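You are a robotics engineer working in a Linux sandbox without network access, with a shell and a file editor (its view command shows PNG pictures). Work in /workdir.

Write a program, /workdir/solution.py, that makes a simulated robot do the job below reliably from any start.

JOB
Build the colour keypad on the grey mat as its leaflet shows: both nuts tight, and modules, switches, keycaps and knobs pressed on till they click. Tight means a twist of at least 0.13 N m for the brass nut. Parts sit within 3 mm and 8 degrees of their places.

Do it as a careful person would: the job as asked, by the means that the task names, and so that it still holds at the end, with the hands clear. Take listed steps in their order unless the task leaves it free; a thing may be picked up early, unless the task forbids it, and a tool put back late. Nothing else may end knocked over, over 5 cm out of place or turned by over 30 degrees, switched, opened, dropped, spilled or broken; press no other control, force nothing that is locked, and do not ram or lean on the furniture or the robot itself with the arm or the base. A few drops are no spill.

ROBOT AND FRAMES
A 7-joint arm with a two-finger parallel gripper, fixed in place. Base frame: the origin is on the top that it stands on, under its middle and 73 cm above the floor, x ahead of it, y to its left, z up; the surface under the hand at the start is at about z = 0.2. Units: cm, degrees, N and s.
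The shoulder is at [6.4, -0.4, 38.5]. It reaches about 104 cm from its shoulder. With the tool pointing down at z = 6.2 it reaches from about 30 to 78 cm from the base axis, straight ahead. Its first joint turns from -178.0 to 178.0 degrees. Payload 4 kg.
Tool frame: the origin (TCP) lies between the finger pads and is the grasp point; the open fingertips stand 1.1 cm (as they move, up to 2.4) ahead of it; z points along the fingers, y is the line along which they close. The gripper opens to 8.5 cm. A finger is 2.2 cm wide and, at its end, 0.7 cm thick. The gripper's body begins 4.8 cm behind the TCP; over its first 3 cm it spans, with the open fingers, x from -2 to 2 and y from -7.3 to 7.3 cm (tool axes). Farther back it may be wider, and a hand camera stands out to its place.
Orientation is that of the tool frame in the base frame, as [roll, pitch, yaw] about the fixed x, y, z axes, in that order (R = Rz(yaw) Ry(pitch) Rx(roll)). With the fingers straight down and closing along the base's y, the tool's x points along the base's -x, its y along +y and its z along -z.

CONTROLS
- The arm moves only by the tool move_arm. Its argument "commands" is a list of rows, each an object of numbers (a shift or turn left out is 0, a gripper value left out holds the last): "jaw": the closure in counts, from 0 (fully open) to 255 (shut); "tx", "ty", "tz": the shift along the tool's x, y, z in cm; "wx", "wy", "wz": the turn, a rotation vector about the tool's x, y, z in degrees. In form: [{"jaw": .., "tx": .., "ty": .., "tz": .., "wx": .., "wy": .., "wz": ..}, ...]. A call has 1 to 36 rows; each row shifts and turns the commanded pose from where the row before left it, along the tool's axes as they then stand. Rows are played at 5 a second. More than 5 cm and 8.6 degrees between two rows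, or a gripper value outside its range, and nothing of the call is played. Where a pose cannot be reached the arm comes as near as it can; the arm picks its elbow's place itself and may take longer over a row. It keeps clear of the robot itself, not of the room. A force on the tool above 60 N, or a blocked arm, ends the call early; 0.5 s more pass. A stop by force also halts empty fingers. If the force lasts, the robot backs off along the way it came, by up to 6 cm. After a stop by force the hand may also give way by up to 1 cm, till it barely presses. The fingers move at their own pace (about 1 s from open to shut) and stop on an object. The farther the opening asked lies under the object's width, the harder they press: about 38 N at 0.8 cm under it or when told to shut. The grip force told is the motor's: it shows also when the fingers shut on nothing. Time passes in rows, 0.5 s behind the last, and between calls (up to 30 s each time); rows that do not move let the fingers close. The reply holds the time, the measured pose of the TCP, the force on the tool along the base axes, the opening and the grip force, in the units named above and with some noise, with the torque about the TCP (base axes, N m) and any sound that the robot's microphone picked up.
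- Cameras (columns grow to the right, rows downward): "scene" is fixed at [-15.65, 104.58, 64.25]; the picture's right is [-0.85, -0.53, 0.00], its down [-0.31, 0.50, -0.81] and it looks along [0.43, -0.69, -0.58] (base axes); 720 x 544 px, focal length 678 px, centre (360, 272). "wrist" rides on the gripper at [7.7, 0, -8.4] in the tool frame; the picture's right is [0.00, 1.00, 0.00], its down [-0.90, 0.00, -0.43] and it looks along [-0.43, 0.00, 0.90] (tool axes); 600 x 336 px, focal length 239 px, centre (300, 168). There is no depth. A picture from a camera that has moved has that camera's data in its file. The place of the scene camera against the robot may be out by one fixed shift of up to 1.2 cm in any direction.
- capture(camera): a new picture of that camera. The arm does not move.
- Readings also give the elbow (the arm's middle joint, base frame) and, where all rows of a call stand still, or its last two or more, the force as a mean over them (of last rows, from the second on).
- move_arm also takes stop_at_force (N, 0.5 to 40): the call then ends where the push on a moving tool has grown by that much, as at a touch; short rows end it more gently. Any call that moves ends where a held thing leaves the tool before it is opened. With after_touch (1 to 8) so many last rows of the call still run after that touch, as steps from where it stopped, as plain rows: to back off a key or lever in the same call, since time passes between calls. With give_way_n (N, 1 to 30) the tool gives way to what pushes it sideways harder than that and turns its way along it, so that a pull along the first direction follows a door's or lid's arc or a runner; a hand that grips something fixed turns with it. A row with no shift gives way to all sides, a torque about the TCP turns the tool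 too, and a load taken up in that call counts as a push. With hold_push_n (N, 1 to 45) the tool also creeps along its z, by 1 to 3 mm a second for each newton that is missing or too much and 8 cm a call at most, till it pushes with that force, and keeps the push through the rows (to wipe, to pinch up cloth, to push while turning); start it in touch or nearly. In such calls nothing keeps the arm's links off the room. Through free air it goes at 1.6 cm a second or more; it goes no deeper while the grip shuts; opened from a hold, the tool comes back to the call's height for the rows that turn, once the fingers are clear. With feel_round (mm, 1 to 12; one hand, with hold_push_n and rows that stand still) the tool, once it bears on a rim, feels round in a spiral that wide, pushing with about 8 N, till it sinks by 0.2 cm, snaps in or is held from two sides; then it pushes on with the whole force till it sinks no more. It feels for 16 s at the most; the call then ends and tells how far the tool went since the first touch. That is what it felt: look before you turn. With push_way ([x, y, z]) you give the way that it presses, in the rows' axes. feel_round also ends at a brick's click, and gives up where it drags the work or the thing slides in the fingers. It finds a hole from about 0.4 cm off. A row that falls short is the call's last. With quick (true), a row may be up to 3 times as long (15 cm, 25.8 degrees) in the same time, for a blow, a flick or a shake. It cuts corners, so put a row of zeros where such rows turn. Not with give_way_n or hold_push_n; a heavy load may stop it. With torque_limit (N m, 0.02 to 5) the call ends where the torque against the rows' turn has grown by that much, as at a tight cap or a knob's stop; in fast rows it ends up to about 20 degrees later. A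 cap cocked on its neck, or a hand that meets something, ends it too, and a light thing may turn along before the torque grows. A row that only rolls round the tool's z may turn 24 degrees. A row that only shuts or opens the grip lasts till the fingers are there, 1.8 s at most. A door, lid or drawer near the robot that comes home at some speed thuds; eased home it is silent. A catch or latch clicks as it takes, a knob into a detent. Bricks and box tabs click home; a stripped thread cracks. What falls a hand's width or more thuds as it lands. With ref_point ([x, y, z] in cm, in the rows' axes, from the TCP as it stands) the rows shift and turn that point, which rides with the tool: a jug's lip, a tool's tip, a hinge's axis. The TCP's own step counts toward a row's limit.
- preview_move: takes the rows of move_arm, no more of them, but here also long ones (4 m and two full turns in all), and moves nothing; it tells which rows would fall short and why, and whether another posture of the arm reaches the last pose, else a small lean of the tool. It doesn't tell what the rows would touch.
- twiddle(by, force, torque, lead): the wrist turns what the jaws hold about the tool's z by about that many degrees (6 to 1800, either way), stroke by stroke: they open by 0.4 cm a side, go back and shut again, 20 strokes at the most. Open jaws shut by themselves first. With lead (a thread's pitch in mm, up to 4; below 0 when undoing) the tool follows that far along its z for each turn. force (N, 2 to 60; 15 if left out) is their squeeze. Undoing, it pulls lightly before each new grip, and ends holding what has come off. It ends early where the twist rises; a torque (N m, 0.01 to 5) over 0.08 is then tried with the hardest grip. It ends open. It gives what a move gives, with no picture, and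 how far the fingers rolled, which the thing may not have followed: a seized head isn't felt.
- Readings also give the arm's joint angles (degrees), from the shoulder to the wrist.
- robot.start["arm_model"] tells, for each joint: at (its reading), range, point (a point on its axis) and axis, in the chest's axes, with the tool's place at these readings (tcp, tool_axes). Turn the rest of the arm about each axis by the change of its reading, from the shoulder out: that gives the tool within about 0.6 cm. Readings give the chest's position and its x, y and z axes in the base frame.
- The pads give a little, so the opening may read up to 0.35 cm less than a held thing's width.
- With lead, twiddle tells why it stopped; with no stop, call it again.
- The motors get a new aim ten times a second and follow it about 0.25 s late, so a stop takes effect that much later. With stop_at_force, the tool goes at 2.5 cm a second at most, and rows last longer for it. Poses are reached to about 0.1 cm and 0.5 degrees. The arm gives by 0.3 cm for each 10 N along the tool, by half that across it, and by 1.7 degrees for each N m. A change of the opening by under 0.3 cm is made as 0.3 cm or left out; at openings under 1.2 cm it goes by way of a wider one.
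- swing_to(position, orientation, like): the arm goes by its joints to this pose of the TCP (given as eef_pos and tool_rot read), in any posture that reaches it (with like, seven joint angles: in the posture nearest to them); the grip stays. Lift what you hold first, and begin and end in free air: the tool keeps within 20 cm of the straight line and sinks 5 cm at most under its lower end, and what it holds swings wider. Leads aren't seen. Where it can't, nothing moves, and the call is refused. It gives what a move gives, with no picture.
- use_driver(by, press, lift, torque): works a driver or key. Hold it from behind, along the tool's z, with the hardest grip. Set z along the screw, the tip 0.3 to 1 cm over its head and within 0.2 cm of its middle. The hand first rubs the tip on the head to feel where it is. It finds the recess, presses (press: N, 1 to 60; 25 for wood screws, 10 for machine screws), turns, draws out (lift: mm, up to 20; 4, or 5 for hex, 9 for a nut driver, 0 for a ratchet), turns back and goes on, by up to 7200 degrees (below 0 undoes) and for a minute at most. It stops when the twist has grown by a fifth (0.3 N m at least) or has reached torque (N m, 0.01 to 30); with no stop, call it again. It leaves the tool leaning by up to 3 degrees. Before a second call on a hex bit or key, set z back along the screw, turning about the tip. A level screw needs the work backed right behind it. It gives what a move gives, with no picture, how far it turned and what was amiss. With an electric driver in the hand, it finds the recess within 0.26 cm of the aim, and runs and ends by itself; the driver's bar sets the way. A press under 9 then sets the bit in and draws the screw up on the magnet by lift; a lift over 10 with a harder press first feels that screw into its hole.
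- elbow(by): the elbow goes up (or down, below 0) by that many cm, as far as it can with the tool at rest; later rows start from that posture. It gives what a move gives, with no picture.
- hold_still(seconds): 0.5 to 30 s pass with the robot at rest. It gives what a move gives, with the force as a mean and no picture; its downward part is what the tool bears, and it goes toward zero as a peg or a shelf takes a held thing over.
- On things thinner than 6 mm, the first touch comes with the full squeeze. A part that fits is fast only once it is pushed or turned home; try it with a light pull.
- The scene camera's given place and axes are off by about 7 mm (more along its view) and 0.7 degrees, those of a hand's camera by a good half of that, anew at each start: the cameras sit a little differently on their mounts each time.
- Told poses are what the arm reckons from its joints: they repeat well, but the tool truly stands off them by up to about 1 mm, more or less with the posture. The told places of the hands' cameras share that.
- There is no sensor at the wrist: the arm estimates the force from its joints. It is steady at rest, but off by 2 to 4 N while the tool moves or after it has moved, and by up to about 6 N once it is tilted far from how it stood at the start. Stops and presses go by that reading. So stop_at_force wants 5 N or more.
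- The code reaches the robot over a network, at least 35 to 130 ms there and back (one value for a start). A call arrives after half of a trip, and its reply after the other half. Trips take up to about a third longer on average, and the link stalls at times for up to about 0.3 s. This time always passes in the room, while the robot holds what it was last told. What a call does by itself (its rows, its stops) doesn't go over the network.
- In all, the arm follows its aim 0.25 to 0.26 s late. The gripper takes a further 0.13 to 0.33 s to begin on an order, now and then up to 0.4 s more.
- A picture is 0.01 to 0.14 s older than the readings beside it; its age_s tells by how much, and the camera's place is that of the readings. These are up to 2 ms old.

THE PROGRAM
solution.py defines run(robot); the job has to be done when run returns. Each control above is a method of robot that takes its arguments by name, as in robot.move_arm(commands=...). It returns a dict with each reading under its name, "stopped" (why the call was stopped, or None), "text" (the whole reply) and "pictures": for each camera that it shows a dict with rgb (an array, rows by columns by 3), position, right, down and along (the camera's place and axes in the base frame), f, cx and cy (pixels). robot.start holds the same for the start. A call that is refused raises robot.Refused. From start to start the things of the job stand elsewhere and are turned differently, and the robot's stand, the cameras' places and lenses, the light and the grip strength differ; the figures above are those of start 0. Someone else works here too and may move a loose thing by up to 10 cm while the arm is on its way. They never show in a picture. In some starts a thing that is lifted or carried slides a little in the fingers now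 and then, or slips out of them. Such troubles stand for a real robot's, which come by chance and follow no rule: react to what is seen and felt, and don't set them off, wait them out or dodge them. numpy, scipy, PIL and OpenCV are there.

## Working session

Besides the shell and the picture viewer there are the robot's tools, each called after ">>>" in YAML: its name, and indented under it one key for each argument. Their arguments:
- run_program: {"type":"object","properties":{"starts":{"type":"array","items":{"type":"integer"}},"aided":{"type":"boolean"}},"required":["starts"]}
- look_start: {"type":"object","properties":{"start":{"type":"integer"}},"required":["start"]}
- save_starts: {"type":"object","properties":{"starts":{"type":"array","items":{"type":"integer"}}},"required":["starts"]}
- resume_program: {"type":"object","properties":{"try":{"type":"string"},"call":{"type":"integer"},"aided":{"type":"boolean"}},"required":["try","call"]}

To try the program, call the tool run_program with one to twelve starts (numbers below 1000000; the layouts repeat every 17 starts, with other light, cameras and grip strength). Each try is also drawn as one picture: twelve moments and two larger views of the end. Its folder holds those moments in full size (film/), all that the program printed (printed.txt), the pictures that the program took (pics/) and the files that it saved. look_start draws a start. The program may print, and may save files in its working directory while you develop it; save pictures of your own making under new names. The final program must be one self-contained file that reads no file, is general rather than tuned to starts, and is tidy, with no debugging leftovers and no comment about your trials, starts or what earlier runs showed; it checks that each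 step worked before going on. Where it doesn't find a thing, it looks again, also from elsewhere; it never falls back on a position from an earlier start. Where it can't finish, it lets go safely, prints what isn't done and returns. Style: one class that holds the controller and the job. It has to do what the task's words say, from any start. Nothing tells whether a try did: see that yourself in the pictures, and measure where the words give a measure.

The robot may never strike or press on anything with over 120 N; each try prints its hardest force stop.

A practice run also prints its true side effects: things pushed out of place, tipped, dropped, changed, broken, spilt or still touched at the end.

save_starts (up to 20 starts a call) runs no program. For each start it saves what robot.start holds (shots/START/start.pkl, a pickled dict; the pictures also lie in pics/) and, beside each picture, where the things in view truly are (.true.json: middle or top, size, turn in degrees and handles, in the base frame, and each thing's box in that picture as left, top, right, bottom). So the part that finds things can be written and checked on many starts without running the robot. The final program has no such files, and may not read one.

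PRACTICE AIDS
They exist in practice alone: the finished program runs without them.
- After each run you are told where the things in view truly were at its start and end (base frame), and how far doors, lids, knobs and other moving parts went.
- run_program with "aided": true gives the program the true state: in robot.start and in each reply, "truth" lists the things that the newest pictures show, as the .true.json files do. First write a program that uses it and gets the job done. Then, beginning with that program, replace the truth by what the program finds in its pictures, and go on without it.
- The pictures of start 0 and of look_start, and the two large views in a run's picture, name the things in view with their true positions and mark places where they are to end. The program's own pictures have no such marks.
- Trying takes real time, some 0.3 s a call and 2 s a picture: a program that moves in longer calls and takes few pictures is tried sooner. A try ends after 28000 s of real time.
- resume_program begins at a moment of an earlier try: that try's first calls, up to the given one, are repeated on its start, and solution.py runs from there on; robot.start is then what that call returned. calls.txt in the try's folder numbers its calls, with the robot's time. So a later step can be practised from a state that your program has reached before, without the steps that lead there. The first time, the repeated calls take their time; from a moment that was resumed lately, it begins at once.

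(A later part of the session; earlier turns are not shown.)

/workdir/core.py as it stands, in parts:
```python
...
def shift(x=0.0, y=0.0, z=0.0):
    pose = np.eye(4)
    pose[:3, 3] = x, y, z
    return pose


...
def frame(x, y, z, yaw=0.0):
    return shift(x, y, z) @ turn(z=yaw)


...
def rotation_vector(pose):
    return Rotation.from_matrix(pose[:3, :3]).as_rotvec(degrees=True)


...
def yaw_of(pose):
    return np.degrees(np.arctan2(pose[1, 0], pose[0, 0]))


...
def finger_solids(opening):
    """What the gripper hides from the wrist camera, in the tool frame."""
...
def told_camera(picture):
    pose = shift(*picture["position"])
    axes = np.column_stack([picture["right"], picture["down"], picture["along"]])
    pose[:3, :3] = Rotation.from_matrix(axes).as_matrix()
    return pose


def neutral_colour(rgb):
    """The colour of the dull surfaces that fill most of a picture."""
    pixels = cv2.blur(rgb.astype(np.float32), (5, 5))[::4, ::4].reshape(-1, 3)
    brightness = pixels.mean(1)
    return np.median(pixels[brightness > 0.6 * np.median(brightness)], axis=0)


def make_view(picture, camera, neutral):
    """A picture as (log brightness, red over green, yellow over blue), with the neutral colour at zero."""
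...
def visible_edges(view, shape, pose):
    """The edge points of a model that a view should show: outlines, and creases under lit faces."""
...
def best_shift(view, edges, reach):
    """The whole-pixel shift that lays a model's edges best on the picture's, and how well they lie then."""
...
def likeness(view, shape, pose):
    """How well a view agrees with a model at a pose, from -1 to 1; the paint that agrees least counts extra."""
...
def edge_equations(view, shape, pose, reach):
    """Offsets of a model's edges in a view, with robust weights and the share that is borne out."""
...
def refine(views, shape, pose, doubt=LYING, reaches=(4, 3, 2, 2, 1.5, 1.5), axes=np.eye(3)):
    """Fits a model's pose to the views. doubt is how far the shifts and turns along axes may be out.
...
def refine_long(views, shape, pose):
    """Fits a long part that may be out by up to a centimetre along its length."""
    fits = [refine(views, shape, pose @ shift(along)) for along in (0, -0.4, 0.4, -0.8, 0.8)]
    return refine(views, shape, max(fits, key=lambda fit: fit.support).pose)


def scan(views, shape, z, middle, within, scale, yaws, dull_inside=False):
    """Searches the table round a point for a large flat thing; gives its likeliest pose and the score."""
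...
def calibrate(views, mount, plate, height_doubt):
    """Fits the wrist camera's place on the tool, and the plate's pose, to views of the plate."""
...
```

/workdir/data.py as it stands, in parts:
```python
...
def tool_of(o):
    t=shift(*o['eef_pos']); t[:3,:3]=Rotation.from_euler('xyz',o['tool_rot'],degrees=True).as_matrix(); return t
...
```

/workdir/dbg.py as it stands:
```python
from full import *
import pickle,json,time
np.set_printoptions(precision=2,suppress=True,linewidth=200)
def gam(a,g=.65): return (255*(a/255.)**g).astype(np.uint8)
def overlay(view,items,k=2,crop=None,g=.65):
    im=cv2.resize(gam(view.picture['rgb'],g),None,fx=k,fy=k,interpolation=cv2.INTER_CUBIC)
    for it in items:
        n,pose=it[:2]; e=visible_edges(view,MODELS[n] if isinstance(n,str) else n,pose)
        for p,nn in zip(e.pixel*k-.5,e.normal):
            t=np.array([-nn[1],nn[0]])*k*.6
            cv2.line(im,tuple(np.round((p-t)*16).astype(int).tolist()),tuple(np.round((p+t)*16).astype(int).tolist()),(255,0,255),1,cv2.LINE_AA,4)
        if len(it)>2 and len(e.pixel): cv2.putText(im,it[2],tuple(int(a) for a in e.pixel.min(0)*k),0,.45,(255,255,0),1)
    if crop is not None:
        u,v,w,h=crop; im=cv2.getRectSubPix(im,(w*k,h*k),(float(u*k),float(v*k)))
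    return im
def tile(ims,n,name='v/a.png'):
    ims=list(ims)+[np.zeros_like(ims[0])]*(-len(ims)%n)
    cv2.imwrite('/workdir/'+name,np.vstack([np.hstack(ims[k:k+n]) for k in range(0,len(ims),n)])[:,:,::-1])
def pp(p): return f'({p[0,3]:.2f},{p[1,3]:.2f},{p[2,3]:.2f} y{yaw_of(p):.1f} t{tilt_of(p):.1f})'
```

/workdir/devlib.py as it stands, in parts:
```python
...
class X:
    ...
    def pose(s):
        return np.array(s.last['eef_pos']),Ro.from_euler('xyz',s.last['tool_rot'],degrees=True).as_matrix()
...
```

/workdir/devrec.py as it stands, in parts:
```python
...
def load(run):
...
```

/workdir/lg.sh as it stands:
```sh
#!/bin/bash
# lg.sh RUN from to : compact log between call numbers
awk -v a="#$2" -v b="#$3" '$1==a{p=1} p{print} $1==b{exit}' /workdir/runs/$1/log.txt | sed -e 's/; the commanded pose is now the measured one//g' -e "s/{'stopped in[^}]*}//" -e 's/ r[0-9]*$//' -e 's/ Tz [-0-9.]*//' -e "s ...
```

```bash
cd /workdir && cut -c1-260 runs/019_start31/log.txt; python -c "
from data import *
L=load('runs/019_start31')
st=L[0][2]
p=st['pictures']['scene']; v=make_view(p,told_camera(p),neutral_colour(p['rgb']))
f=scan([v],MODELS['mat'],MAT_TOP,(15,0),65,1.5,range(180),True); print(f.score,pp(f.pose))
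print([ (t['name'],t['centre'],t['yaw']) for t in st['truth'] if 'mat' in t['name']])
im=overlay(v,[('mat',f.pose)],k=1)
w=gam(L[2][2]['pictures']['wrist']['rgb']) if L[2][0]=='capture' else gam(L[3][2]['pictures']['wrist']['rgb'])
w=np.vstack([w,np.zeros((544-336,600,3),np.uint8)])
tile([np.hstack([im,w])],1)
"
```

```text
#1 move27  [30.05, 37.41, 36.41] [-179.9, -11.9, -0.1] F [-1.1, 0.2, 0.3] Tz 0.13 w 8.53 0.1   j [71, 17, 9, 96, 9, 62, -67] t6.7 r4
#2 capture 
#3 move26  [16.02, 6.49, 37.6] [-179.8, -15.5, -36.4] F [-0.1, 0.5, 0.0] Tz 0.06 w 8.53 0.1  {'out of reach, approached as far as the arm can': "row 9 (row 9: the arm would meet the robot's body; short by 1.0 cm and 1.0 degrees)"} j [51, -27, -11, 132, 11, 76,
#4 capture 
#5 move36  [19.57, 18.57, 38.07] [-176.7, -27.7, 114.4] F [0.1, -0.7, 0.8] Tz -0.21 w 8.53 0.0   j [137, -60, 48, 127, 30, 73, 16] t18.1 r9
#6 move36  [23.46, 31.41, 38.6] [175.1, -17.3, -78.5] F [0.4, 1.6, 1.3] Tz 0.04 w 8.53 0.2   j [24, 44, -81, 86, 37, 104, 176] t30.4 r14
#7 move21  [23.78, 32.86, 38.55] [177.5, -16.1, -59.7] F [0.2, 0.0, 1.0] Tz -0.12 w 8.53 0.1  {'out of reach, approached as far as the arm can': 'row 6 (row 6: joint 6, 7 at its end (1 is at the shoulder); short by 0.5 cm and 4.0 degrees)'} j [28, 58, -103, 88
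#8 capture 
#9 move11  [23.72, 32.98, 38.57] [177.5, -16.1, -59.8] F [0.1, 0.2, 1.0] Tz -0.06 w 8.53 0.1  {'out of reach, approached as far as the arm can': 'row 1 (row 1: joint 6, 7 at its end (1 is at the shoulder); short by 3.6 cm and 4.0 degrees)'} j [28, 58, -102, 88
#10 capture 
#11 move11  [23.74, 33.06, 38.47] [177.9, -15.8, -59.8] F [0.8, 0.2, -0.1] Tz -0.02 w 8.53 0.0  {'out of reach, approached as far as the arm can': 'row 1 (row 1: joint 6, 7 at its end (1 is at the shoulder); short by 3.6 cm and 4.0 degrees)'} j [28, 58, -102, 
#12 capture 
#13 move11  [23.84, 33.08, 38.45] [177.8, -15.9, -59.8] F [0.0, 0.5, 0.5] Tz -0.01 w 8.53 0.1  {'out of reach, approached as far as the arm can': 'row 1 (row 1: joint 6, 7 at its end (1 is at the shoulder); short by 3.6 cm and 4.0 degrees)'} j [28, 58, -102, 8
#14 capture 
#15 move11  [23.81, 33.21, 38.33] [177.8, -15.9, -59.8] F [-0.2, 0.7, 0.4] Tz 0.02 w 8.53 0.1  {'out of reach, approached as far as the arm can': 'row 1 (row 1: joint 6, 7 at its end (1 is at the shoulder); short by 3.6 cm and 4.0 degrees)'} j [28, 58, -102, 8
#16 capture 
#17 move36  [23.6, 33.43, 38.36] [178.5, -15.5, -59.0] F [0.2, -0.2, 0.8] Tz 0.03 w 8.53 0.0  {'out of reach, approached as far as the arm can': 'row 1 (row 1: joint 6, 7 at its end (1 is at the shoulder); short by 2.5 cm and 7.0 degrees)'} j [29, 58, -103, 88
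#18 move11  [23.4, 32.66, 38.19] [178.6, -15.5, -57.2] F [1.3, 0.9, -0.2] Tz -0.02 w 8.53 0.0  {'out of reach, approached as far as the arm can': 'row 1 (row 1: joint 6, 7 at its end (1 is at the shoulder); short by 0.7 cm and 2.0 degrees)'} j [28, 58, -104, 9
#19 capture 
#20 move3  [23.31, 32.65, 38.57] [178.5, -15.5, -57.2] F [0.9, 1.6, -0.2] Tz -0.15 w 8.53 0.1  {'out of reach, approached as far as the arm can': 'row 1 (row 1: joint 6, 7 at its end (1 is at the shoulder); short by 3.0 cm and 0.0 degrees)'} j [28, 58, -104, 9
0.3879277014257352 (31.67,37.33,0.20 y90.0 t0.0)
[]
```

View /workdir/v/a.png

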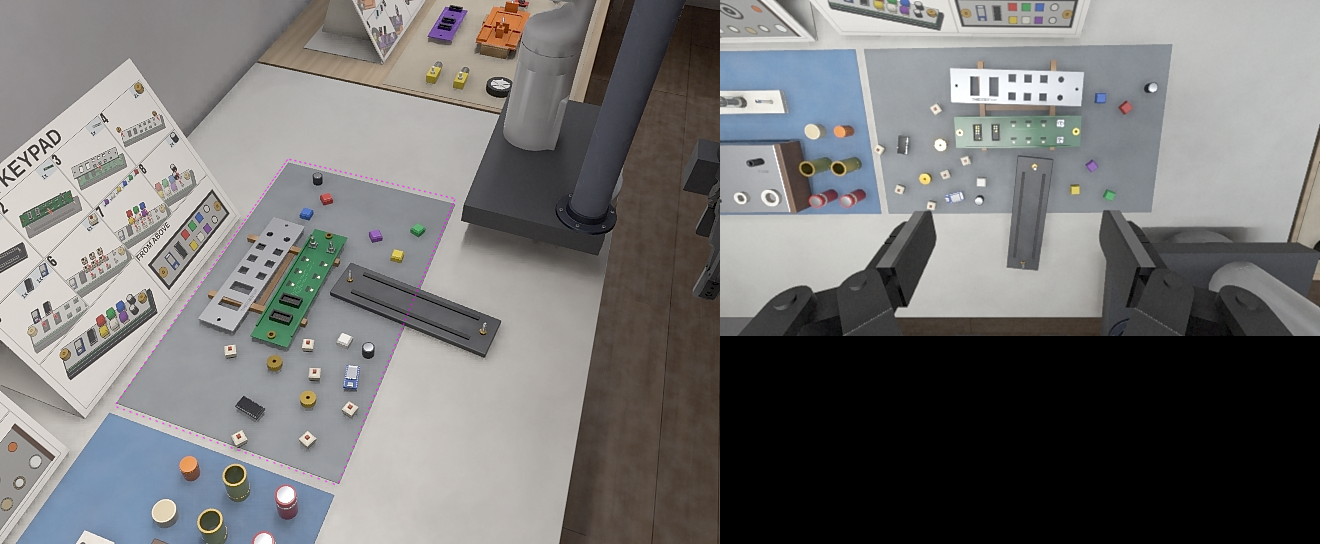

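```bash
cd /workdir && cat > t_mat.py <<'E'
from data import *
import sys,glob
for run in sorted(glob.glob('runs/019*')):
    L=load(run); st=L[0][2]
    p=st['pictures']['scene']; v=make_view(p,told_camera(p),neutral_colour(p['rgb']))
    f=scan([v],MODELS['mat'],MAT_TOP,(15,0),65,1.5,range(180),True)
    mount=inverse(tool_of(st))@told_camera(st['pictures']['wrist']); neutral=neutral_colour(st['pictures']['wrist']['rgb'])
    i=next(i for i,l in enumerate(L) if l[0]=='capture'); t=tool_of(L[i-1][2])
    w=make_view(L[i][2]['pictures']['wrist'],t@mount,neutral); w.blockers=[(t,finger_solids(8.5))]
    yaw=yaw_of(f.pose)
    g=scan([w],MODELS['mat'],MAT_TOP,f.pose[:2,3],6,2.5,yaw+np.arange(-5,6),True)
    h=scan([w],MODELS['mat'],MAT_TOP,f.pose[:2,3],6,2.5,yaw+np.arange(-5,6),False)
    r=refine([w],MODELS['mat'],g.pose)
    print(run[-8:],f'{f.score:.2f}',pp(f.pose),f'{g.score:.2f} {h.score:.2f}',pp(g.pose),f'{r.support:.2f}',neutral,neutral_colour(L[i][2]['pictures']['wrist']['rgb']))
E
python t_mat.py
```

```text
_start18 0.39 (30.33,-47.33,0.20 y90.0 t0.0) 0.22 0.54 (30.73,-48.53,0.20 y90.0 t0.0) 0.43 [114.08 114.76 112.88] [116.86 118.78 122.36]
_start19 0.40 (49.67,10.00,0.20 y45.0 t0.0) 0.37 0.56 (48.87,11.60,0.20 y45.0 t0.0) 0.49 [102.32  96.68  94.28] [97.88 91.96 89.4 ]
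_start23 0.35 (52.33,6.00,0.20 y45.0 t0.0) 0.42 0.61 (52.73,8.00,0.20 y45.0 t0.0) 0.43 [91.42 88.08 83.92] [115.98 110.3  101.64]
_start27 0.41 (31.67,42.00,0.20 y90.0 t0.0) 0.43 0.59 (31.67,42.40,0.20 y89.0 t0.0) 0.53 [84.92 83.44 80.92] [93.24 88.92 85.8 ]
_start30 0.29 (46.33,3.33,0.20 y44.0 t0.0) 0.36 0.54 (44.33,0.93,0.20 y45.0 t0.0) 0.43 [90.62 87.12 83.18] [98.02 92.38 88.88]
_start31 0.39 (31.67,37.33,0.20 y90.0 t0.0) -0.02 0.53 (30.87,36.93,0.20 y91.0 t0.0) 0.44 [70.52 65.76 61.96] [145.32 146.   148.3 ]
9_start4 0.39 (53.67,8.67,0.20 y46.0 t0.0) 0.54 0.69 (51.67,8.27,0.20 y45.0 t0.0) 0.47 [97.68 99.   99.92] [111.88 109.08 104.  ]
9_start7 0.39 (31.00,42.67,0.20 y90.0 t0.0) 0.43 0.70 (31.40,43.07,0.20 y90.0 t0.0) 0.44 [121.12 114.36 110.92] [116.7  111.44 110.7 ]
```

```bash
cd /workdir && cut -c1-150 runs/019_start18/log.txt | grep -v capture | head -30; cat > t_b18.py <<'E'
from data import *
L=load('runs/019_start18'); st=L[0][2]
print([(t['name'],t['centre'],t['yaw']) for t in st['truth'][:5]])
I=[i for i,l in enumerate(L) if l[0]=='capture']; print(I)
ims=[]
for i in I[1:10]:
    im=gam(L[i][2]['pictures']['wrist']['rgb']).copy(); cv2.putText(im,str(i),(3,18),0,.7,(255,255,0),2); ims.append(im)
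tile(ims,3)
E
python t_b18.py
```

```text
#1 move26  [28.61, -47.27, 36.36] [-179.9, -11.9, -0.1] F [1.9, 0.0, 0.9] Tz -0.1 w 8.51 0.0   j [-95, 34, -43, 77, 13, 70, 55] t6.5 r3
#3 move12  [6.75, -26.63, 13.36] [179.9, -11.9, 0.5] F [-0.5, -1.8, 0.8] Tz -0.06 w 8.51 0.1   j [-126, 36, -32, 138, 26, 14, 74] t9.7 r6
#5 move8  [6.88, -48.7, 13.35] [179.9, -11.9, 0.5] F [-0.5, -1.0, 1.5] Tz -0.05 w 8.51 0.0   j [-117, 51, -34, 96, 22, 42, 78] t12.0 r7
#7 move8  [7.08, -70.71, 13.35] [179.9, -11.8, 0.5] F [0.9, 1.5, 1.8] Tz -0.04 w 8.51 0.1   j [-101, 76, -33, 29, 21, 79, 88] t14.5 r9
#9 move6  [21.61, -70.59, 13.38] [179.9, -11.8, 0.5] F [-0.1, -1.5, 1.0] Tz -0.01 w 8.51 0.1   j [-88, 76, -31, 27, 19, 77, 77] t16.4 r10
#11 move8  [21.35, -48.55, 13.35] [179.9, -11.8, 0.5] F [0.6, -1.5, 0.0] Tz 0.01 w 8.51 0.1   j [-99, 50, -32, 96, 21, 38, 62] t18.9 r11
#13 move8  [21.22, -26.54, 13.35] [179.9, -11.9, 0.5] F [0.1, -2.0, 2.6] Tz -0.17 w 8.51 0.0   j [-91, 34, -26, 137, 23, 8, 47] t21.2 r13
#15 move6  [35.73, -26.41, 13.33] [179.9, -11.8, 0.5] F [-1.2, -1.5, 0.6] Tz 0.15 w 8.51 0.1   j [-64, 37, -21, 124, 16, 13, 33] t23.1 r14
#17 move8  [35.84, -48.42, 13.38] [179.9, -11.8, 0.5] F [1.5, -0.6, 0.8] Tz -0.08 w 8.51 0.1   j [-79, 53, -27, 86, 16, 40, 52] t25.4 r15
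#19 move8  [35.68, -69.63, 13.11] [176.2, -13.6, 1.1] F [-0.3, -1.4, 1.1] Tz 0.0 w 8.51 0.1   j [-77, 76, -27, 27, 15, 71, 68] t27.9 r17
#21 move24  [44.76, -42.18, 11.13] [-179.9, -0.1, -153.4] F [-0.5, -1.0, 0.7] Tz -0.04 w 8.51 0.0   j [-40, 54, 14, 79, -15, 49, -95] t35.1 r25
#23 move26  [37.38, -38.23, 9.23] [179.8, -20.1, -53.3] F [-1.1, -1.1, -0.2] Tz 0.01 w 8.51 0.1   j [-47, 45, 4, 118, 28, -3, -32] t41.1 r28
#25 move7  [40.4, -50.43, 11.71] [179.9, 12.0, -53.6] F [-1.2, -0.5, 0.0] Tz -0.07 w 8.51 0.2   j [-59, 68, -10, 47, 10, 78, -2] t43.9 r30
#27 move17  [38.71, -54.5, 11.15] [179.9, 0.3, 46.3] F [1.6, -0.1, 0.8] Tz 0.05 w 8.51 0.2   j [-72, 65, -31, 60, 32, 62, 88] t48.0 r32
#29 move13  [6.78, -26.67, 13.33] [179.8, -12.1, 0.4] F [0.0, -1.0, 1.9] Tz 0.05 w 8.51 0.0   j [-125, 35, -30, 138, 23, 13, 77] t51.5 r35
#31 move8  [6.95, -48.72, 13.3] [179.8, -12.0, 0.5] F [1.0, 0.0, 1.8] Tz -0.16 w 8.51 0.2   j [-117, 50, -34, 96, 20, 41, 79] t53.8 r36
#33 move8  [7.16, -70.78, 13.39] [179.8, -12.0, 0.5] F [0.7, -1.1, 0.4] Tz -0.09 w 8.51 0.0   j [-100, 76, -31, 29, 18, 79, 89] t56.3 r38
#35 move6  [21.69, -70.64, 13.43] [179.8, -12.0, 0.5] F [-0.3, -1.8, -1.1] Tz -0.13 w 8.51 0.1   j [-88, 76, -29, 27, 17, 77, 78] t58.2 r39
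#37 move8  [21.47, -48.58, 13.43] [179.7, -12.0, 0.5] F [0.9, -0.6, 1.9] Tz -0.07 w 8.51 0.0   j [-99, 50, -32, 96, 20, 38, 62] t60.7 r40
#39 move8  [21.28, -26.6, 13.3] [179.8, -12.0, 0.5] F [-0.3, -2.6, 1.3] Tz 0.0 w 8.51 0.0   j [-91, 34, -25, 137, 21, 8, 50] t63.0 r42
#41 move6  [35.83, -26.41, 13.33] [179.7, -12.0, 0.5] F [-0.7, -1.5, 1.1] Tz -0.08 w 8.51 0.0   j [-63, 37, -20, 124, 13, 13, 36] t65.1 r43
#43 move8  [35.99, -48.49, 13.41] [179.8, -12.0, 0.5] F [-1.3, -1.0, 0.8] Tz -0.08 w 8.51 0.1   j [-79, 52, -26, 86, 15, 40, 53] t67.4 r45
#45 move8  [35.74, -69.72, 13.29] [176.3, -13.8, 1.3] F [-0.4, -0.9, 1.5] Tz -0.05 w 8.51 0.0   j [-76, 77, -25, 26, 13, 71, 69] t69.8 r46
#47 move24  [44.83, -42.17, 11.22] [-179.7, 0.0, -153.3] F [0.8, -0.7, 0.6] Tz 0.05 w 8.51 0.0   j [-39, 54, 16, 79, -18, 49, -93] t77.2 r57
#49 move21  [37.42, -38.34, 9.24] [179.8, -20.1, -53.3] F [-0.8, -1.0, 1.0] Tz -0.06 w 8.51 0.0   j [-47, 45, 4, 118, 26, -3, -31] t82.1 r60
#51 move7  [40.43, -50.47, 11.77] [-180.0, 11.9, -53.7] F [0.3, 0.6, 0.7] Tz -0.15 w 8.51 0.0   j [-59, 68, -10, 47, 10, 78, -3] t84.8 r61
#53 move18  [38.77, -54.55, 11.25] [179.8, 0.1, 46.5] F [-0.6, 0.6, 1.5] Tz -0.07 w 8.51 0.1   j [-72, 65, -31, 60, 32, 62, 88] t89.1 r63
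> search base
#55 move15  [1.36, -23.43, 13.62] [-176.1, -12.1, -1.0] F [-0.9, -1.5, 1.2] Tz -0.1 w 8.51 0.2   j [-138, 36, -32, 137, 22, 21, 88] t122.8 r193
#57 move7  [1.29, -39.53, 13.67] [179.9, -12.2, -0.1] F [0.0, -1.2, 0.8] Tz -0.06 w 8.51 0.0   j [-129, 44, -34, 112, 21, 34, 85] t124.9 r195
[('keypad base', [21.1, -47.0, 1.9], -90.0), ('keypad board', [34.7, -52.6, 2.4], -87.0), ('switch plate', [41.4, -47.0, 1.4], -90.0), ('brass nut', [26.9, -26.0, 0.9], -35.0), ('brass nut', [30.5, -32.1, 0.9], 99.0)]
[2, 4, 6, 8, 10, 12, 14, 16, 18, 20, 22, 24, 26, 28, 30, 32, 34, 36, 38, 40, 42, 44, 46, 48, 50, 52, 54, 56, 58, 60, 62, 64, 66, 68, 70, 72, 74, 76, 78, 80, 82, 84, 86, 88, 90, 92, 94, 96, 98, 100, 102, 104, 106, 108, 110, 112, 114, 116, 118, 120, 122, 124, 126, 128, 130, 132, 134, 136, 138, 140, 142, 144, 146, 148, 150]
```

View /workdir/v/a.png

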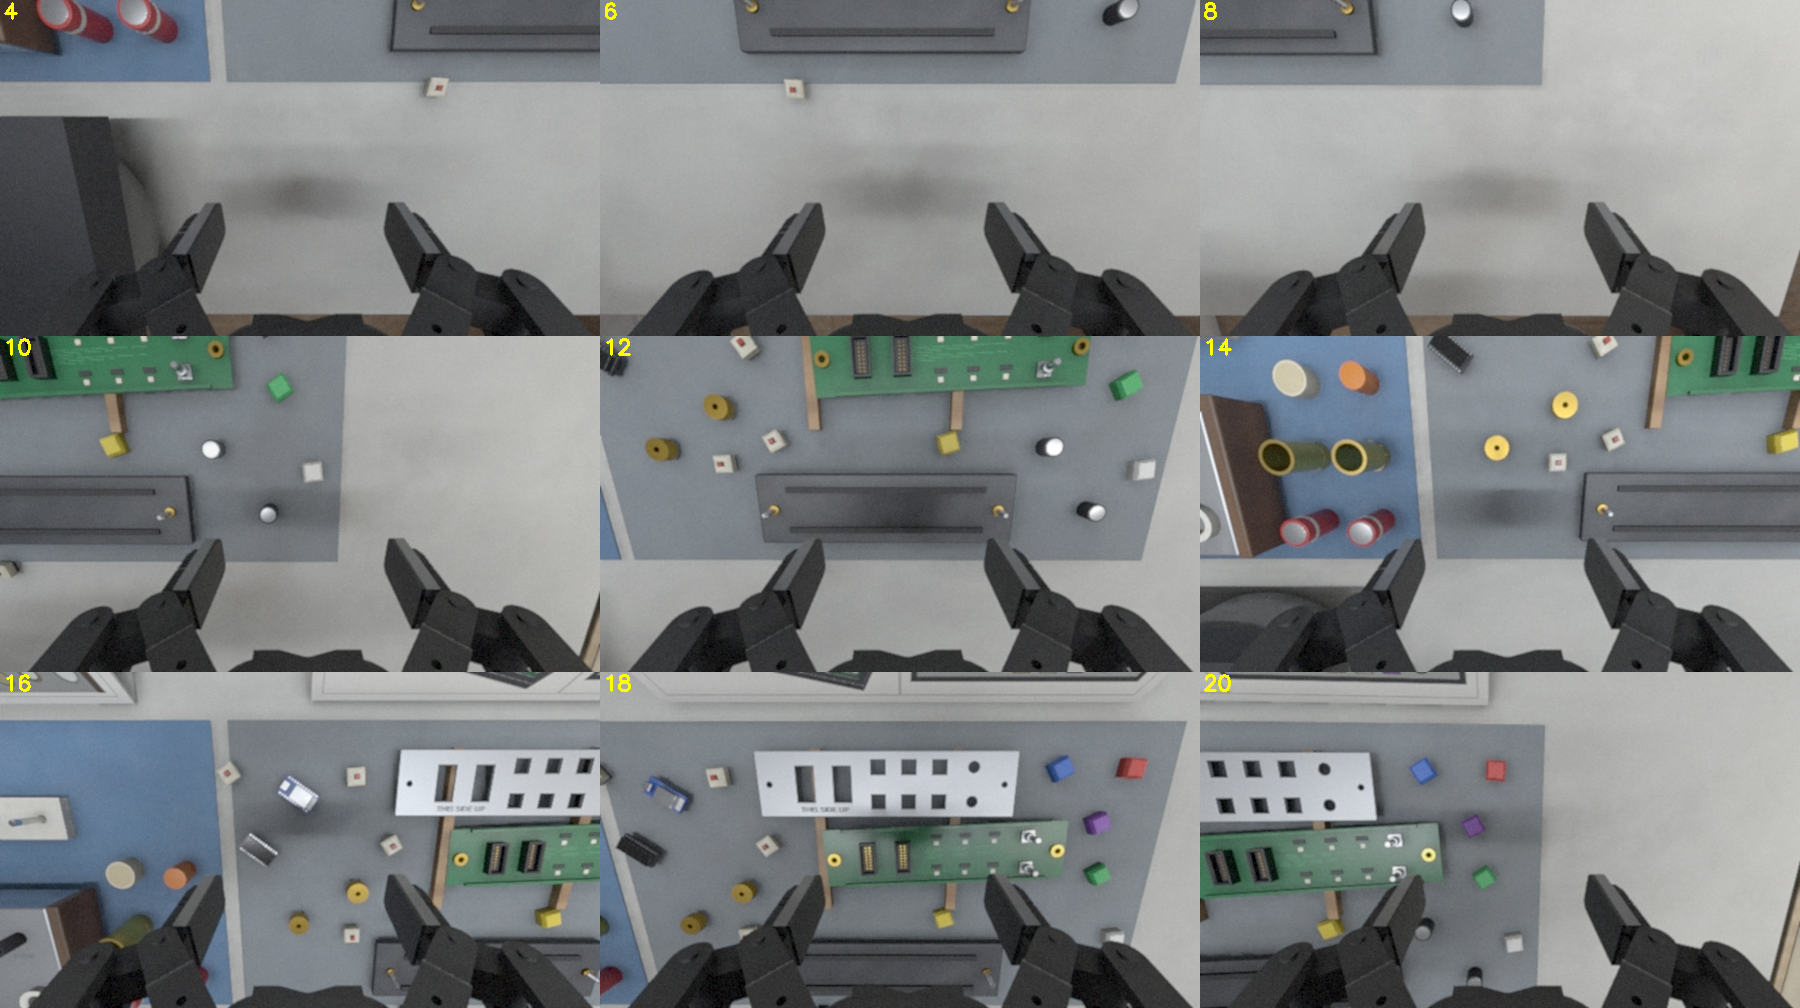

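```bash
cd /workdir && cat > t_b18.py <<'E'
from data import *
L=load('runs/019_start18'); st=L[0][2]
print([(t['name'],t['centre'],t['yaw'],t['tilt']) for t in st['truth'][:3]])
mount=inverse(tool_of(st))@told_camera(st['pictures']['wrist']); neutral=np.array([116.86,118.78,122.36])
def V(i,m):
    t=tool_of(L[i-1][2]); w=make_view(L[i][2]['pictures']['wrist'],t@m,neutral); w.blockers=[(t,finger_solids(8.5))]; w.tool=t; return w
views=[V(i,mount) for i in range(4,21,2)]
f=scan(views,OUTLINES['plate'],1.2,(30.7,-48.5),36,3.5,range(0,360,2)); print(f.score,pp(f.pose))
plate=refine_long(views,MODELS['plate'],f.pose); print(pp(plate.pose),plate.support)
for I in ((22,24,26,28),(48,50,52,54)):
    near=[V(i,mount) for i in I]
    r=calibrate(near,mount,plate.pose,1.0); print(r.support,pp(r.plate),(r.mount-mount)[:3,3],rotation_vector(inverse(mount)@r.mount))
    q=calibrate(near,r.mount,shift(z=1.2-r.plate[2,3])@r.plate,1e-3); print(q.support,pp(q.plate),(q.mount-mount)[:3,3],rotation_vector(inverse(mount)@q.mount))
    print([ (lambda e:round(e.borne.sum()/e.weight.sum(),2))(edge_equations(v,MODELS['plate'],q.plate,1.5)) for v in near])
    if I[0]==22: tile([overlay(v,[('plate',q.plate)],k=1) for v in near],2)
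views=[V(i,q.mount) for i in range(30,47,2)]
f=scan(views,OUTLINES['base'],.2,(30.7,-48.5),36,3.5,range(0,180,2)); print(f.score,pp(f.pose))
f=scan(views,OUTLINES['base'],.2,(21.1,-47),3,3.5,range(0,180,2)); print(f.score,pp(f.pose))
b=refine_long(views,MODELS['base'],f.pose); print(pp(b.pose),b.support,[round(likeness(v,MODELS['base'],b.pose),2) for v in views])
E
python t_b18.py
```

```text
[('keypad base', [21.1, -47.0, 1.9], -90.0, 0), ('keypad board', [34.7, -52.6, 2.4], -87.0, 0), ('switch plate', [41.4, -47.0, 1.4], -90.0, 0)]
0.6122395207399071 (41.27,-47.36,1.20 y-90.0 t0.0)
(41.34,-47.70,1.20 y-90.1 t0.0) 0.1810622202302068
0.08775912620687974 (41.22,-48.53,-1.30 y-90.2 t0.0) [-0.12  0.43  2.  ] [-0.03 -0.42  0.47]
0.22929797390934833 (41.04,-48.10,1.20 y-91.1 t0.0) [-0.62  0.53  2.09] [-1.05 -1.4   1.29]
[np.float64(0.27), np.float64(0.31), np.float64(0.26), np.float64(0.23)]
0.08021371185949572 (41.22,-48.56,-1.11 y-90.1 t0.0) [-0.05  0.27  1.82] [-0.13  0.    0.5 ]
0.2378465927174911 (41.07,-48.18,1.20 y-91.0 t0.0) [-0.7   0.44  1.96] [-0.55 -1.12  1.24]
[np.float64(0.28), np.float64(0.31), np.float64(0.27), np.float64(0.24)]
0.32169191684634535 (35.84,-53.36,0.20 y92.0 t0.0)
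0.2023726448967981 (21.39,-49.00,0.20 y90.0 t0.0)
(21.33,-48.89,0.20 y90.4 t0.0) 0.14466284121854894 [np.float64(0.02), np.float64(0.08), np.float64(0.02), np.float64(0.03), 0.0, 0.0, 0.0, 0.0, np.float64(0.08)]
```

View /workdir/v/a.png

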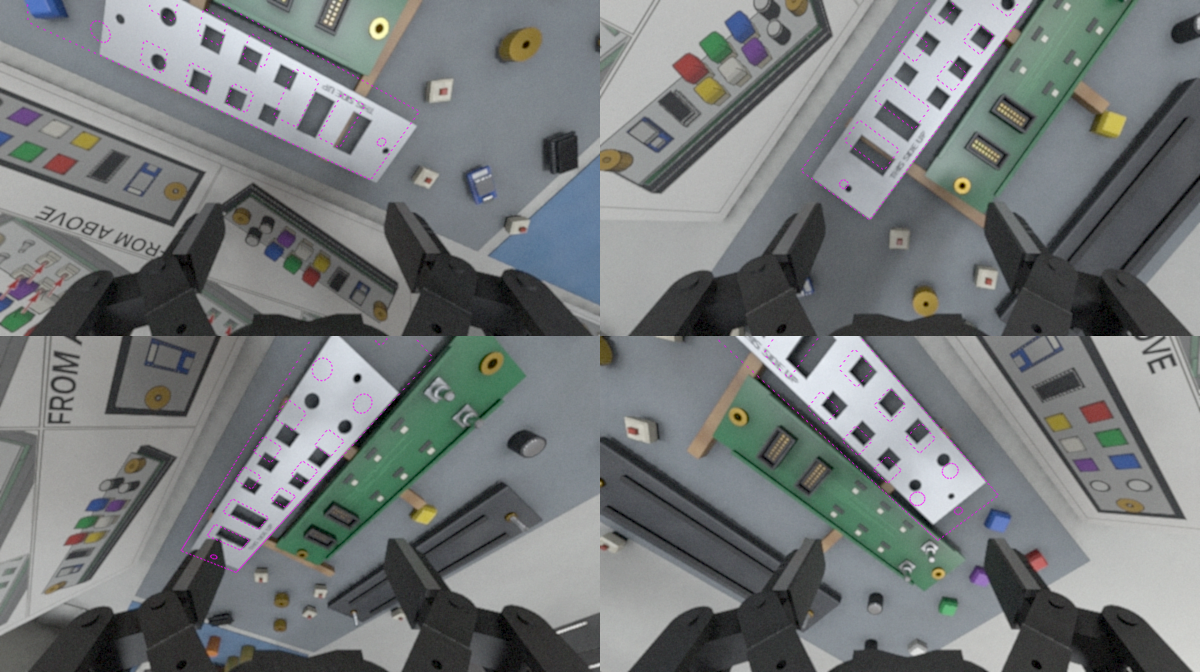

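```bash
cd /workdir && cat > t_b18.py <<'E'
from data import *
L=load('runs/019_start18'); st=L[0][2]
mount=inverse(tool_of(st))@told_camera(st['pictures']['wrist']); neutral=np.array([116.86,118.78,122.36])
print(st['pictures']['wrist']['f'],mount[:3,3])
def V(i,m):
    t=tool_of(L[i-1][2]); w=make_view(L[i][2]['pictures']['wrist'],t@m,neutral); w.blockers=[(t,finger_solids(8.5))]; w.tool=t; return w
plate=frame(41.34,-47.7,1.2,-90.1)
near=[V(i,mount) for i in (22,24,26,28)]
for v in near:
    e=visible_edges(v,MODELS['plate'],plate); print(best_shift(v,e,20),best_shift(v,e,30),v.picture['age_s'] if 'age_s' in v.picture else '',(inverse(v.tool)@told_camera(v.picture))[:3,3])
    best=max((refine([v],MODELS['plate'],shift(a,b)@plate,(9,9,2,3,3,9),(8,6,4,3,2,2,1.5)) for a in (-1,-.5,0,.5,1) for b in (-1,-.5,0,.5,1)),key=lambda f:f.support)
    print('   ',pp(best.pose),best.support)
tile([overlay(v,[('plate',plate)],k=1) for v in near],2)
E
python t_b18.py
```

```text
239.0 [ 7.61  0.06 -8.44]
(array([-19, -12]), np.float64(0.4823577160614251)) (array([-19, -12]), np.float64(0.4823577160614251)) 0.047 [ 7.59  0.01 -8.44]
    (41.34,-46.62,0.45 y-89.5 t1.3) 0.7163557647264868
(array([0, 5]), np.float64(0.5276436595248594)) (array([0, 5]), np.float64(0.5276436595248594)) 0.032 [ 7.67 -0.08 -8.44]
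    (41.18,-47.23,0.52 y-89.6 t0.3) 0.6696161008036161
(array([ 19, -19]), np.float64(0.5646710886215206)) (array([ 19, -19]), np.float64(0.5646710886215206)) 0.035 [ 7.68 -0.13 -8.42]
    (40.90,-46.94,0.59 y-89.4 t3.6) 0.5320460439821547
(array([-3, -7]), np.float64(0.8004414074635464)) (array([-3, -7]), np.float64(0.8004414074635464)) 0.031 [ 7.81 -0.01 -8.45]
    (41.42,-47.28,0.57 y-89.6 t2.7) 0.6150666568137665
```

View /workdir/v/a.png

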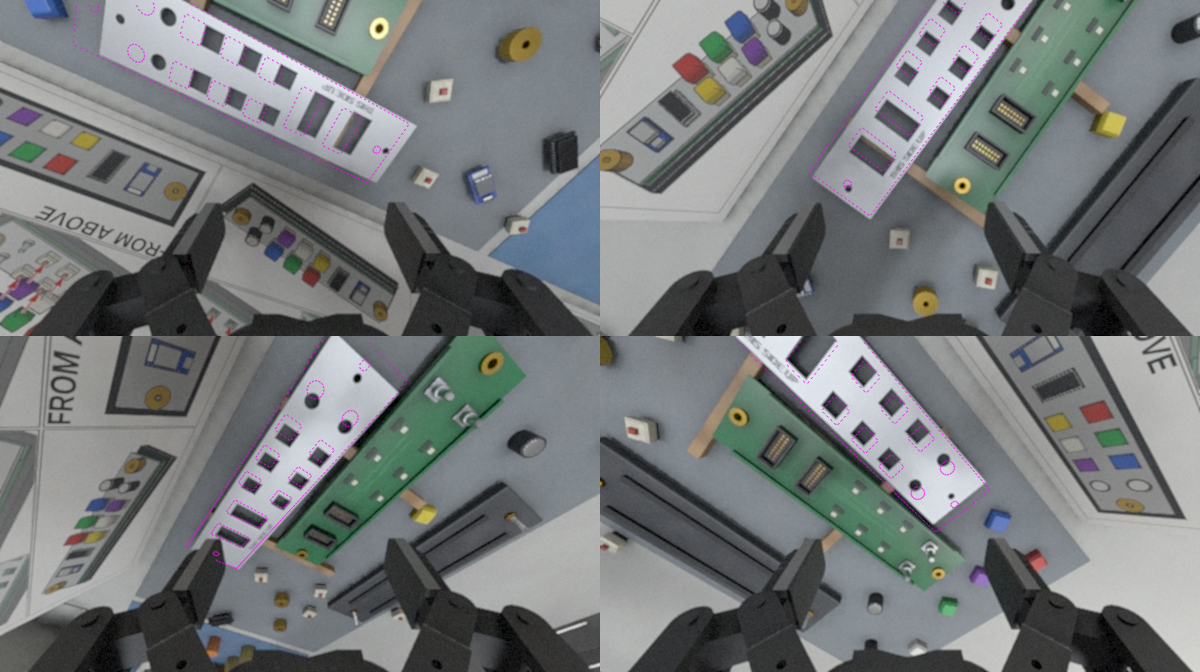

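```bash
cd /workdir && grep -n "=====\|TROUBLE" runs/019_start30/log.txt | head; ./lg.sh 019_start30 52 125 200 | grep -v "capture" | sed -e 's/ t[0-9.]*$//'
```

```text
29:===== 0 base call 28
81:===== 1 board call 66
90:> TROUBLE the board slipped out of the fingers
412:> TROUBLE the arm was stopped on its way: stopped in row 19: the arm was blocked (arm near the robot's body); the commanded pose is now the measured one
#52 move6 {'s': 9.0} [38.27, 8.38, 2.06] [-180.0, -0.1, 45.4] F [0.3, -2.0, 1.5] w 8.45 0.0   j [14, 52, 0, 128, 25, 0, 7]
#53 move1  [38.24, 8.38, 2.05] [-179.9, -0.1, 45.4] F [0.9, -1.2, 3.2] w 7.0 23.9   j [14, 52, 0, 128, 24, 0, 7]
#54 move4  [38.17, 8.32, 7.45] [-179.9, 0.0, 45.4] F [-0.2, -1.6, -14.8] w 7.0 23.7   j [10, 43, -6, 128, 24, 10, 8]
> set down base (43.49,10.84,0.20 y45.1 t0.0)
#55 move4  [43.43, 10.87, 3.63] [180.0, -0.2, 44.9] F [-1.0, -1.0, -12.7] w 7.0 23.7   j [11, 51, -6, 118, 23, 13, 7]
#56 move6 {'s': 6.0} [43.47, 10.85, 2.14] [180.0, -0.2, 44.9] F [-0.4, -2.2, -13.3] w 7.0 23.7   j [12, 53, -5, 117, 23, 11, 7]
#57 move1  [43.49, 10.86, 2.14] [179.9, -0.2, 44.9] F [1.0, -0.3, 0.7] w 8.28 0.0   j [12, 53, -5, 117, 23, 11, 7]
#58 move3  [43.44, 10.85, 6.1] [179.9, -0.2, 44.9] F [-0.1, -1.6, -0.9] w 8.28 0.1   j [10, 47, -8, 118, 22, 16, 8]
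#59 move15  [37.4, 10.25, 8.79] [-180.0, -0.2, -44.8] F [-0.3, -0.9, -0.7] w 8.28 0.0   j [23, 40, 6, 129, -20, 11, -44]
#61 move5  [44.42, 17.35, 8.74] [-179.9, 0.1, -44.7] F [1.2, -2.0, 0.4] w 8.28 0.1   j [31, 45, 10, 112, -17, 24, -53]
> keypad 0.56 (0.07,0.03,0.00 y-0.4 t0.0)
#63 move5  [37.38, 10.38, 8.74] [-179.9, 0.1, -45.2] F [1.5, -1.5, -1.6] w 8.28 0.0   j [22, 40, 5, 129, -18, 11, -46]
#65 move5  [44.48, 17.4, 8.74] [-180.0, 0.1, -45.1] F [0.6, -1.8, -0.7] w 8.28 0.2   j [32, 45, 11, 112, -18, 25, -52]
> keypad 0.57 (-0.01,0.01,0.00 y-0.0 t0.0)
===== 1 board call 66
#67 move14  [46.04, 0.64, 7.85] [179.9, 0.0, 45.2] F [0.3, -1.9, -1.0] w 7.15 0.1   j [-8, 46, -12, 116, 24, 21, 22]
> check board 0.53 (0.04,0.02,-0.00 y-0.2 t0.0)
> grasp board (46.05,0.60,1.20 y-135.1 t0.0) 0.00 1.00 0 0.00 0.83
#69 move1  [46.05, 0.56, 5.41] [179.9, 0.0, 45.1] F [1.1, -1.9, 1.1] w 7.15 0.0   j [-6, 49, -10, 116, 25, 18, 21]
#70 move6 {'s': 9.0} [46.02, 0.61, 3.23] [179.9, 0.0, 45.2] F [0.7, -2.0, -0.8] w 7.15 0.0   j [-5, 52, -8, 115, 26, 14, 20]
#71 move1  [46.02, 0.61, 3.25] [179.9, 0.0, 45.2] F [0.9, -2.2, -0.6] w 5.8 23.5   j [-5, 52, -8, 115, 26, 14, 20]
#72 move4  [45.92, 0.53, 7.9] [179.8, 0.0, 45.2] F [0.5, -1.4, 0.2] w 4.28 0.1 stopped in row 4: the held thing left the tool  j [-8, 45, -12, 116, 24, 21, 22]
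> TROUBLE the board slipped out of the fingers
#73 hold0 {'seconds': 1} [45.92, 0.53, 7.9] [179.9, 0.0, 45.2] F [1.3, -1.1, -1.5] w 4.28 0.1   j [-8, 45, -12, 116, 24, 21, 22]
#74 move18  [43.45, 5.38, 11.52] [-179.8, -12.0, -59.4] F [-0.8, -2.3, 0.4] w 4.28 0.0   j [38, 40, 28, 124, -23, 17, -53]
#76 move31  [43.08, -4.06, 11.58] [180.0, -12.1, 60.7] F [1.0, -0.3, -0.3] w 4.28 0.0   j [-41, 44, -36, 124, 40, 19, 37]
> truth [([46.0, 0.5, 2.4], -135.0, 0, [1.2, 3.5])]
> search board
#78 move16  [42.69, 40.34, 12.72] [-179.9, -12.1, -45.0] F [0.4, -2.1, 0.1] w 4.28 0.0   j [72, 54, 32, 84, -18, 49, -85]
#80 move7  [30.7, 28.24, 12.77] [-179.8, -12.1, -45.0] F [0.1, -1.4, 0.1] w 4.28 0.1   j [81, 41, 32, 119, -18, 28, -84]
#82 move6  [20.11, 17.01, 12.6] [167.9, -9.9, -42.5] F [0.7, -0.8, -0.2] w 4.28 0.0   j [80, 36, 28, 136, -19, 26, -81]
#84 move33  [17.22, -5.21, 10.59] [-166.7, -27.8, 130.6] F [0.3, -0.7, -1.6] w 4.28 0.1   j [0, 48, 32, 139, 145, -36, 19]
#86 move35  [21.03, -10.4, 13.72] [176.3, 15.9, -44.9] F [1.8, -0.9, -1.7] w 4.28 0.1   j [13, 52, 71, 141, 125, -54, -121]
#88 move7  [30.58, 5.74, 13.15] [171.0, -3.9, -43.8] F [0.4, -2.6, -2.2] w 4.28 0.0   j [72, 61, 81, 138, 114, -57, -168]
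#90 move7  [37.51, 14.52, 12.89] [177.3, -9.6, -44.3] F [1.8, -2.8, 0.3] w 4.28 0.1  {'out of reach, approached as far as the arm can': 'row 4 (row 4: joint 6, 7 at its end (1 is at the shoulder); sho
#92 move7  [37.55, 14.63, 12.97] [177.3, -9.6, -44.3] F [0.8, -2.4, 0.6] w 4.28 0.0  {'out of reach, approached as far as the arm can': 'row 1 (row 1: joint 6, 7 at its end (1 is at the shoulder); sho
#94 move6  [47.51, 4.76, 12.36] [177.3, -9.6, -44.4] F [0.5, -2.0, -0.4] w 4.28 0.0   j [59, 95, 107, 117, 93, -98, -166]
#96 move7  [35.55, -7.26, 13.13] [177.3, -9.6, -44.4] F [0.7, -1.9, -0.3] w 4.28 0.0   j [43, 92, 110, 141, 98, -96, -127]
#98 move7  [30.23, -12.73, 13.49] [177.1, -9.6, -43.9] F [0.9, -1.9, -0.3] w 4.28 0.1  {'out of reach, approached as far as the arm can': 'row 3 (row 3: joint 4 at its end (1 is at the shoulder); shor
#100 move7  [20.41, -26.61, 14.97] [176.5, 2.7, -44.9] F [0.0, -1.3, -0.6] w 4.28 0.0   j [-98, 45, -58, 130, 63, 47, -51]
#102 move4  [23.98, -30.43, 13.96] [177.4, -9.5, -44.0] F [0.7, -2.0, -1.3] w 4.28 0.1   j [-96, 43, -52, 132, 81, 34, -64]
#104 move7  [35.96, -18.29, 13.15] [177.2, -9.6, -44.1] F [1.1, -1.5, 0.3] w 4.28 0.0   j [-64, 46, -53, 132, 83, 42, -98]
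#106 move7  [48.57, -5.53, 12.24] [177.2, -9.5, -44.1] F [0.1, -1.9, -0.8] w 4.28 0.1   j [-36, 54, -53, 114, 74, 52, -107]
#108 move7  [60.46, 6.52, 11.52] [177.2, -9.6, -44.1] F [0.7, -1.9, -0.9] w 4.28 0.0   j [-16, 64, -53, 87, 67, 63, -102]
#110 move15  [38.13, -8.03, 8.09] [-177.4, 2.7, 44.7] F [0.9, -1.6, 0.1] w 7.15 0.1   j [-54, 66, -64, 124, 78, 58, -15]
> check board 0.60 (-0.03,-0.09,-0.00 y-0.0 t0.0)
> grasp board (45.98,0.51,1.20 y-135.4 t0.0) 0.00 1.00 0 0.00 0.83
#112 move1  [37.92, -7.92, 5.58] [-177.3, 2.8, 44.7] F [0.7, -2.5, 0.2] w 7.15 0.0   j [-53, 70, -62, 124, 83, 57, -18]
#113 move6 {'s': 9.0} [37.8, -7.98, 3.47] [-177.4, 2.7, 44.7] F [2.0, -1.1, 0.0] w 7.15 0.1   j [-52, 72, -59, 124, 87, 56, -20]
#114 move1  [37.81, -7.99, 3.5] [-177.4, 2.7, 44.7] F [2.0, -1.1, 1.4] w 4.28 0.0   j [-52, 72, -59, 124, 87, 56, -20]
#115 move1  [37.82, -7.99, 3.42] [-177.4, 2.7, 44.7] F [1.6, -1.2, 0.3] w 7.2 0.0   j [-52, 72, -59, 124, 87, 56, -20]
#116 move2  [38.11, -8.04, 8.16] [-177.5, 2.6, 44.7] F [0.7, -2.7, 0.3] w 7.2 0.0   j [-54, 66, -64, 124, 79, 58, -16]
> missed board (45.98,0.51,1.20 y-135.4 t0.0) 0.00
#117 move17  [35.86, -3.2, 11.89] [176.8, -10.3, -58.5] F [-0.3, -0.9, -1.2] w 7.2 0.0   j [-36, 53, -60, 135, 83, 55, -147]
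#119 move18  [35.47, -12.5, 11.92] [-176.9, -10.2, 60.2] F [0.3, -1.4, -0.8] w 7.2 0.1   j [-78, 69, -76, 126, 73, 58, 20]
> search board
#121 move16  [34.96, 31.9, 13.04] [177.3, -9.5, -44.2] F [1.0, -1.7, -0.1] w 7.2 0.1   j [24, 54, -50, 104, 58, 59, -148]
#123 move7  [23.06, 19.77, 13.86] [177.3, -9.5, -44.2] F [-0.3, -2.8, 0.5] w 7.2 0.1   j [26, 40, -46, 136, 63, 41, -169]
#125 move6  [16.51, 12.88, 14.23] [169.5, -8.3, -42.6] F [0.3, -2.7, 1.7] w 7.2 0.0  {'out of reach, approached as far as the arm can': 'row 3 (row 3: joint 4, 7 at its end (1 is at the shoulder); sho
```

```bash
cd /workdir && grep -n "=====\|TROUBLE\|truth\|search\|missed" runs/019_start19/log.txt | head -50 | cut -c1-200; grep -n "out of reach" runs/019_start*/log.txt | cut -d: -f1 | uniq -c
```

```text
29:===== 0 base call 28
68:===== 1 board call 56
91:===== 2 plate call 72
117:===== 3 nut call 90
136:===== 4 nut call 104
145:> TROUBLE the nut slipped out of the fingers
151:> truth [([38.6, 35.2, 0.7], 13.0, 180, [0.0, 1.4]), ([48.6, 28.1, 3.8], -13.0, 0, [3.1, 4.5])]
173:===== 5 radio call 132
198:===== 6 screen call 150
220:===== 7 switch call 166
241:===== 8 switch call 181
263:===== 9 switch call 197
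284:===== 10 switch call 212
306:===== 11 switch call 228
327:===== 12 switch call 243
328:> search switch
362:> search switch
396:> search switch
430:> TROUBLE the switch was not found
431:===== 13 red call 342
440:> missed red (29.81,5.72,0.20 y52.0 t0.0) 0.71
453:> missed red (29.74,5.73,0.20 y51.4 t0.0) 0.71
459:> search red
467:> TROUBLE the arm was stopped on its way: stopped in row 21: the arm was blocked (hand on something outside); the commanded pose is now the measured one
468:===== 14 green call 372
478:> missed green (41.99,4.56,0.20 y78.0 t0.0) 0.59
490:> missed green (41.93,4.59,0.20 y81.2 t0.0) 0.65
503:> missed green (41.92,4.56,0.20 y80.9 t0.0) 0.64
516:> missed green (41.93,4.58,0.20 y80.5 t0.0) 0.64
529:> missed green (41.89,4.58,0.20 y80.5 t0.0) 0.64
543:> missed green (41.91,4.56,0.20 y80.6 t0.0) 0.63
556:> missed green (41.94,4.52,0.20 y80.4 t0.0) 0.65
570:> missed green (41.91,4.55,0.20 y80.8 t0.0) 0.70
575:> TROUBLE the green could not be taken
576:===== 15 blue call 462
585:> missed blue (19.36,5.52,-0.00 y2.4 t0.0) 0.63
590:> search blue
624:> search blue
666:> missed blue (19.34,5.68,-0.00 y83.6 t0.0) 0.66
679:> missed blue (19.33,5.59,-0.00 y5.6 t0.0) 0.65
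692:> missed blue (19.32,5.61,-0.00 y5.8 t0.0) 0.64
705:> missed blue (19.68,5.69,0.20 y6.1 t0.0) 0.62
718:> missed blue (19.33,5.59,-0.00 y5.9 t0.0) 0.65
731:> missed blue (19.31,5.61,-0.00 y5.2 t0.0) 0.64
744:> missed blue (19.42,5.55,-0.00 y79.1 t0.0) 0.52
749:> TROUBLE the blue could not be taken
750:===== 16 yellow call 616
759:> missed yellow (49.89,7.36,0.20 y54.2 t0.0) 0.74
772:> missed yellow (49.92,7.32,0.20 y52.4 t0.0) 0.71
785:> missed yellow (49.97,7.30,0.20 y51.9 t0.0) 0.71
     42 runs/019_start19/log.txt
     72 runs/019_start30/log.txt
      9 runs/019_start31/log.txt
```

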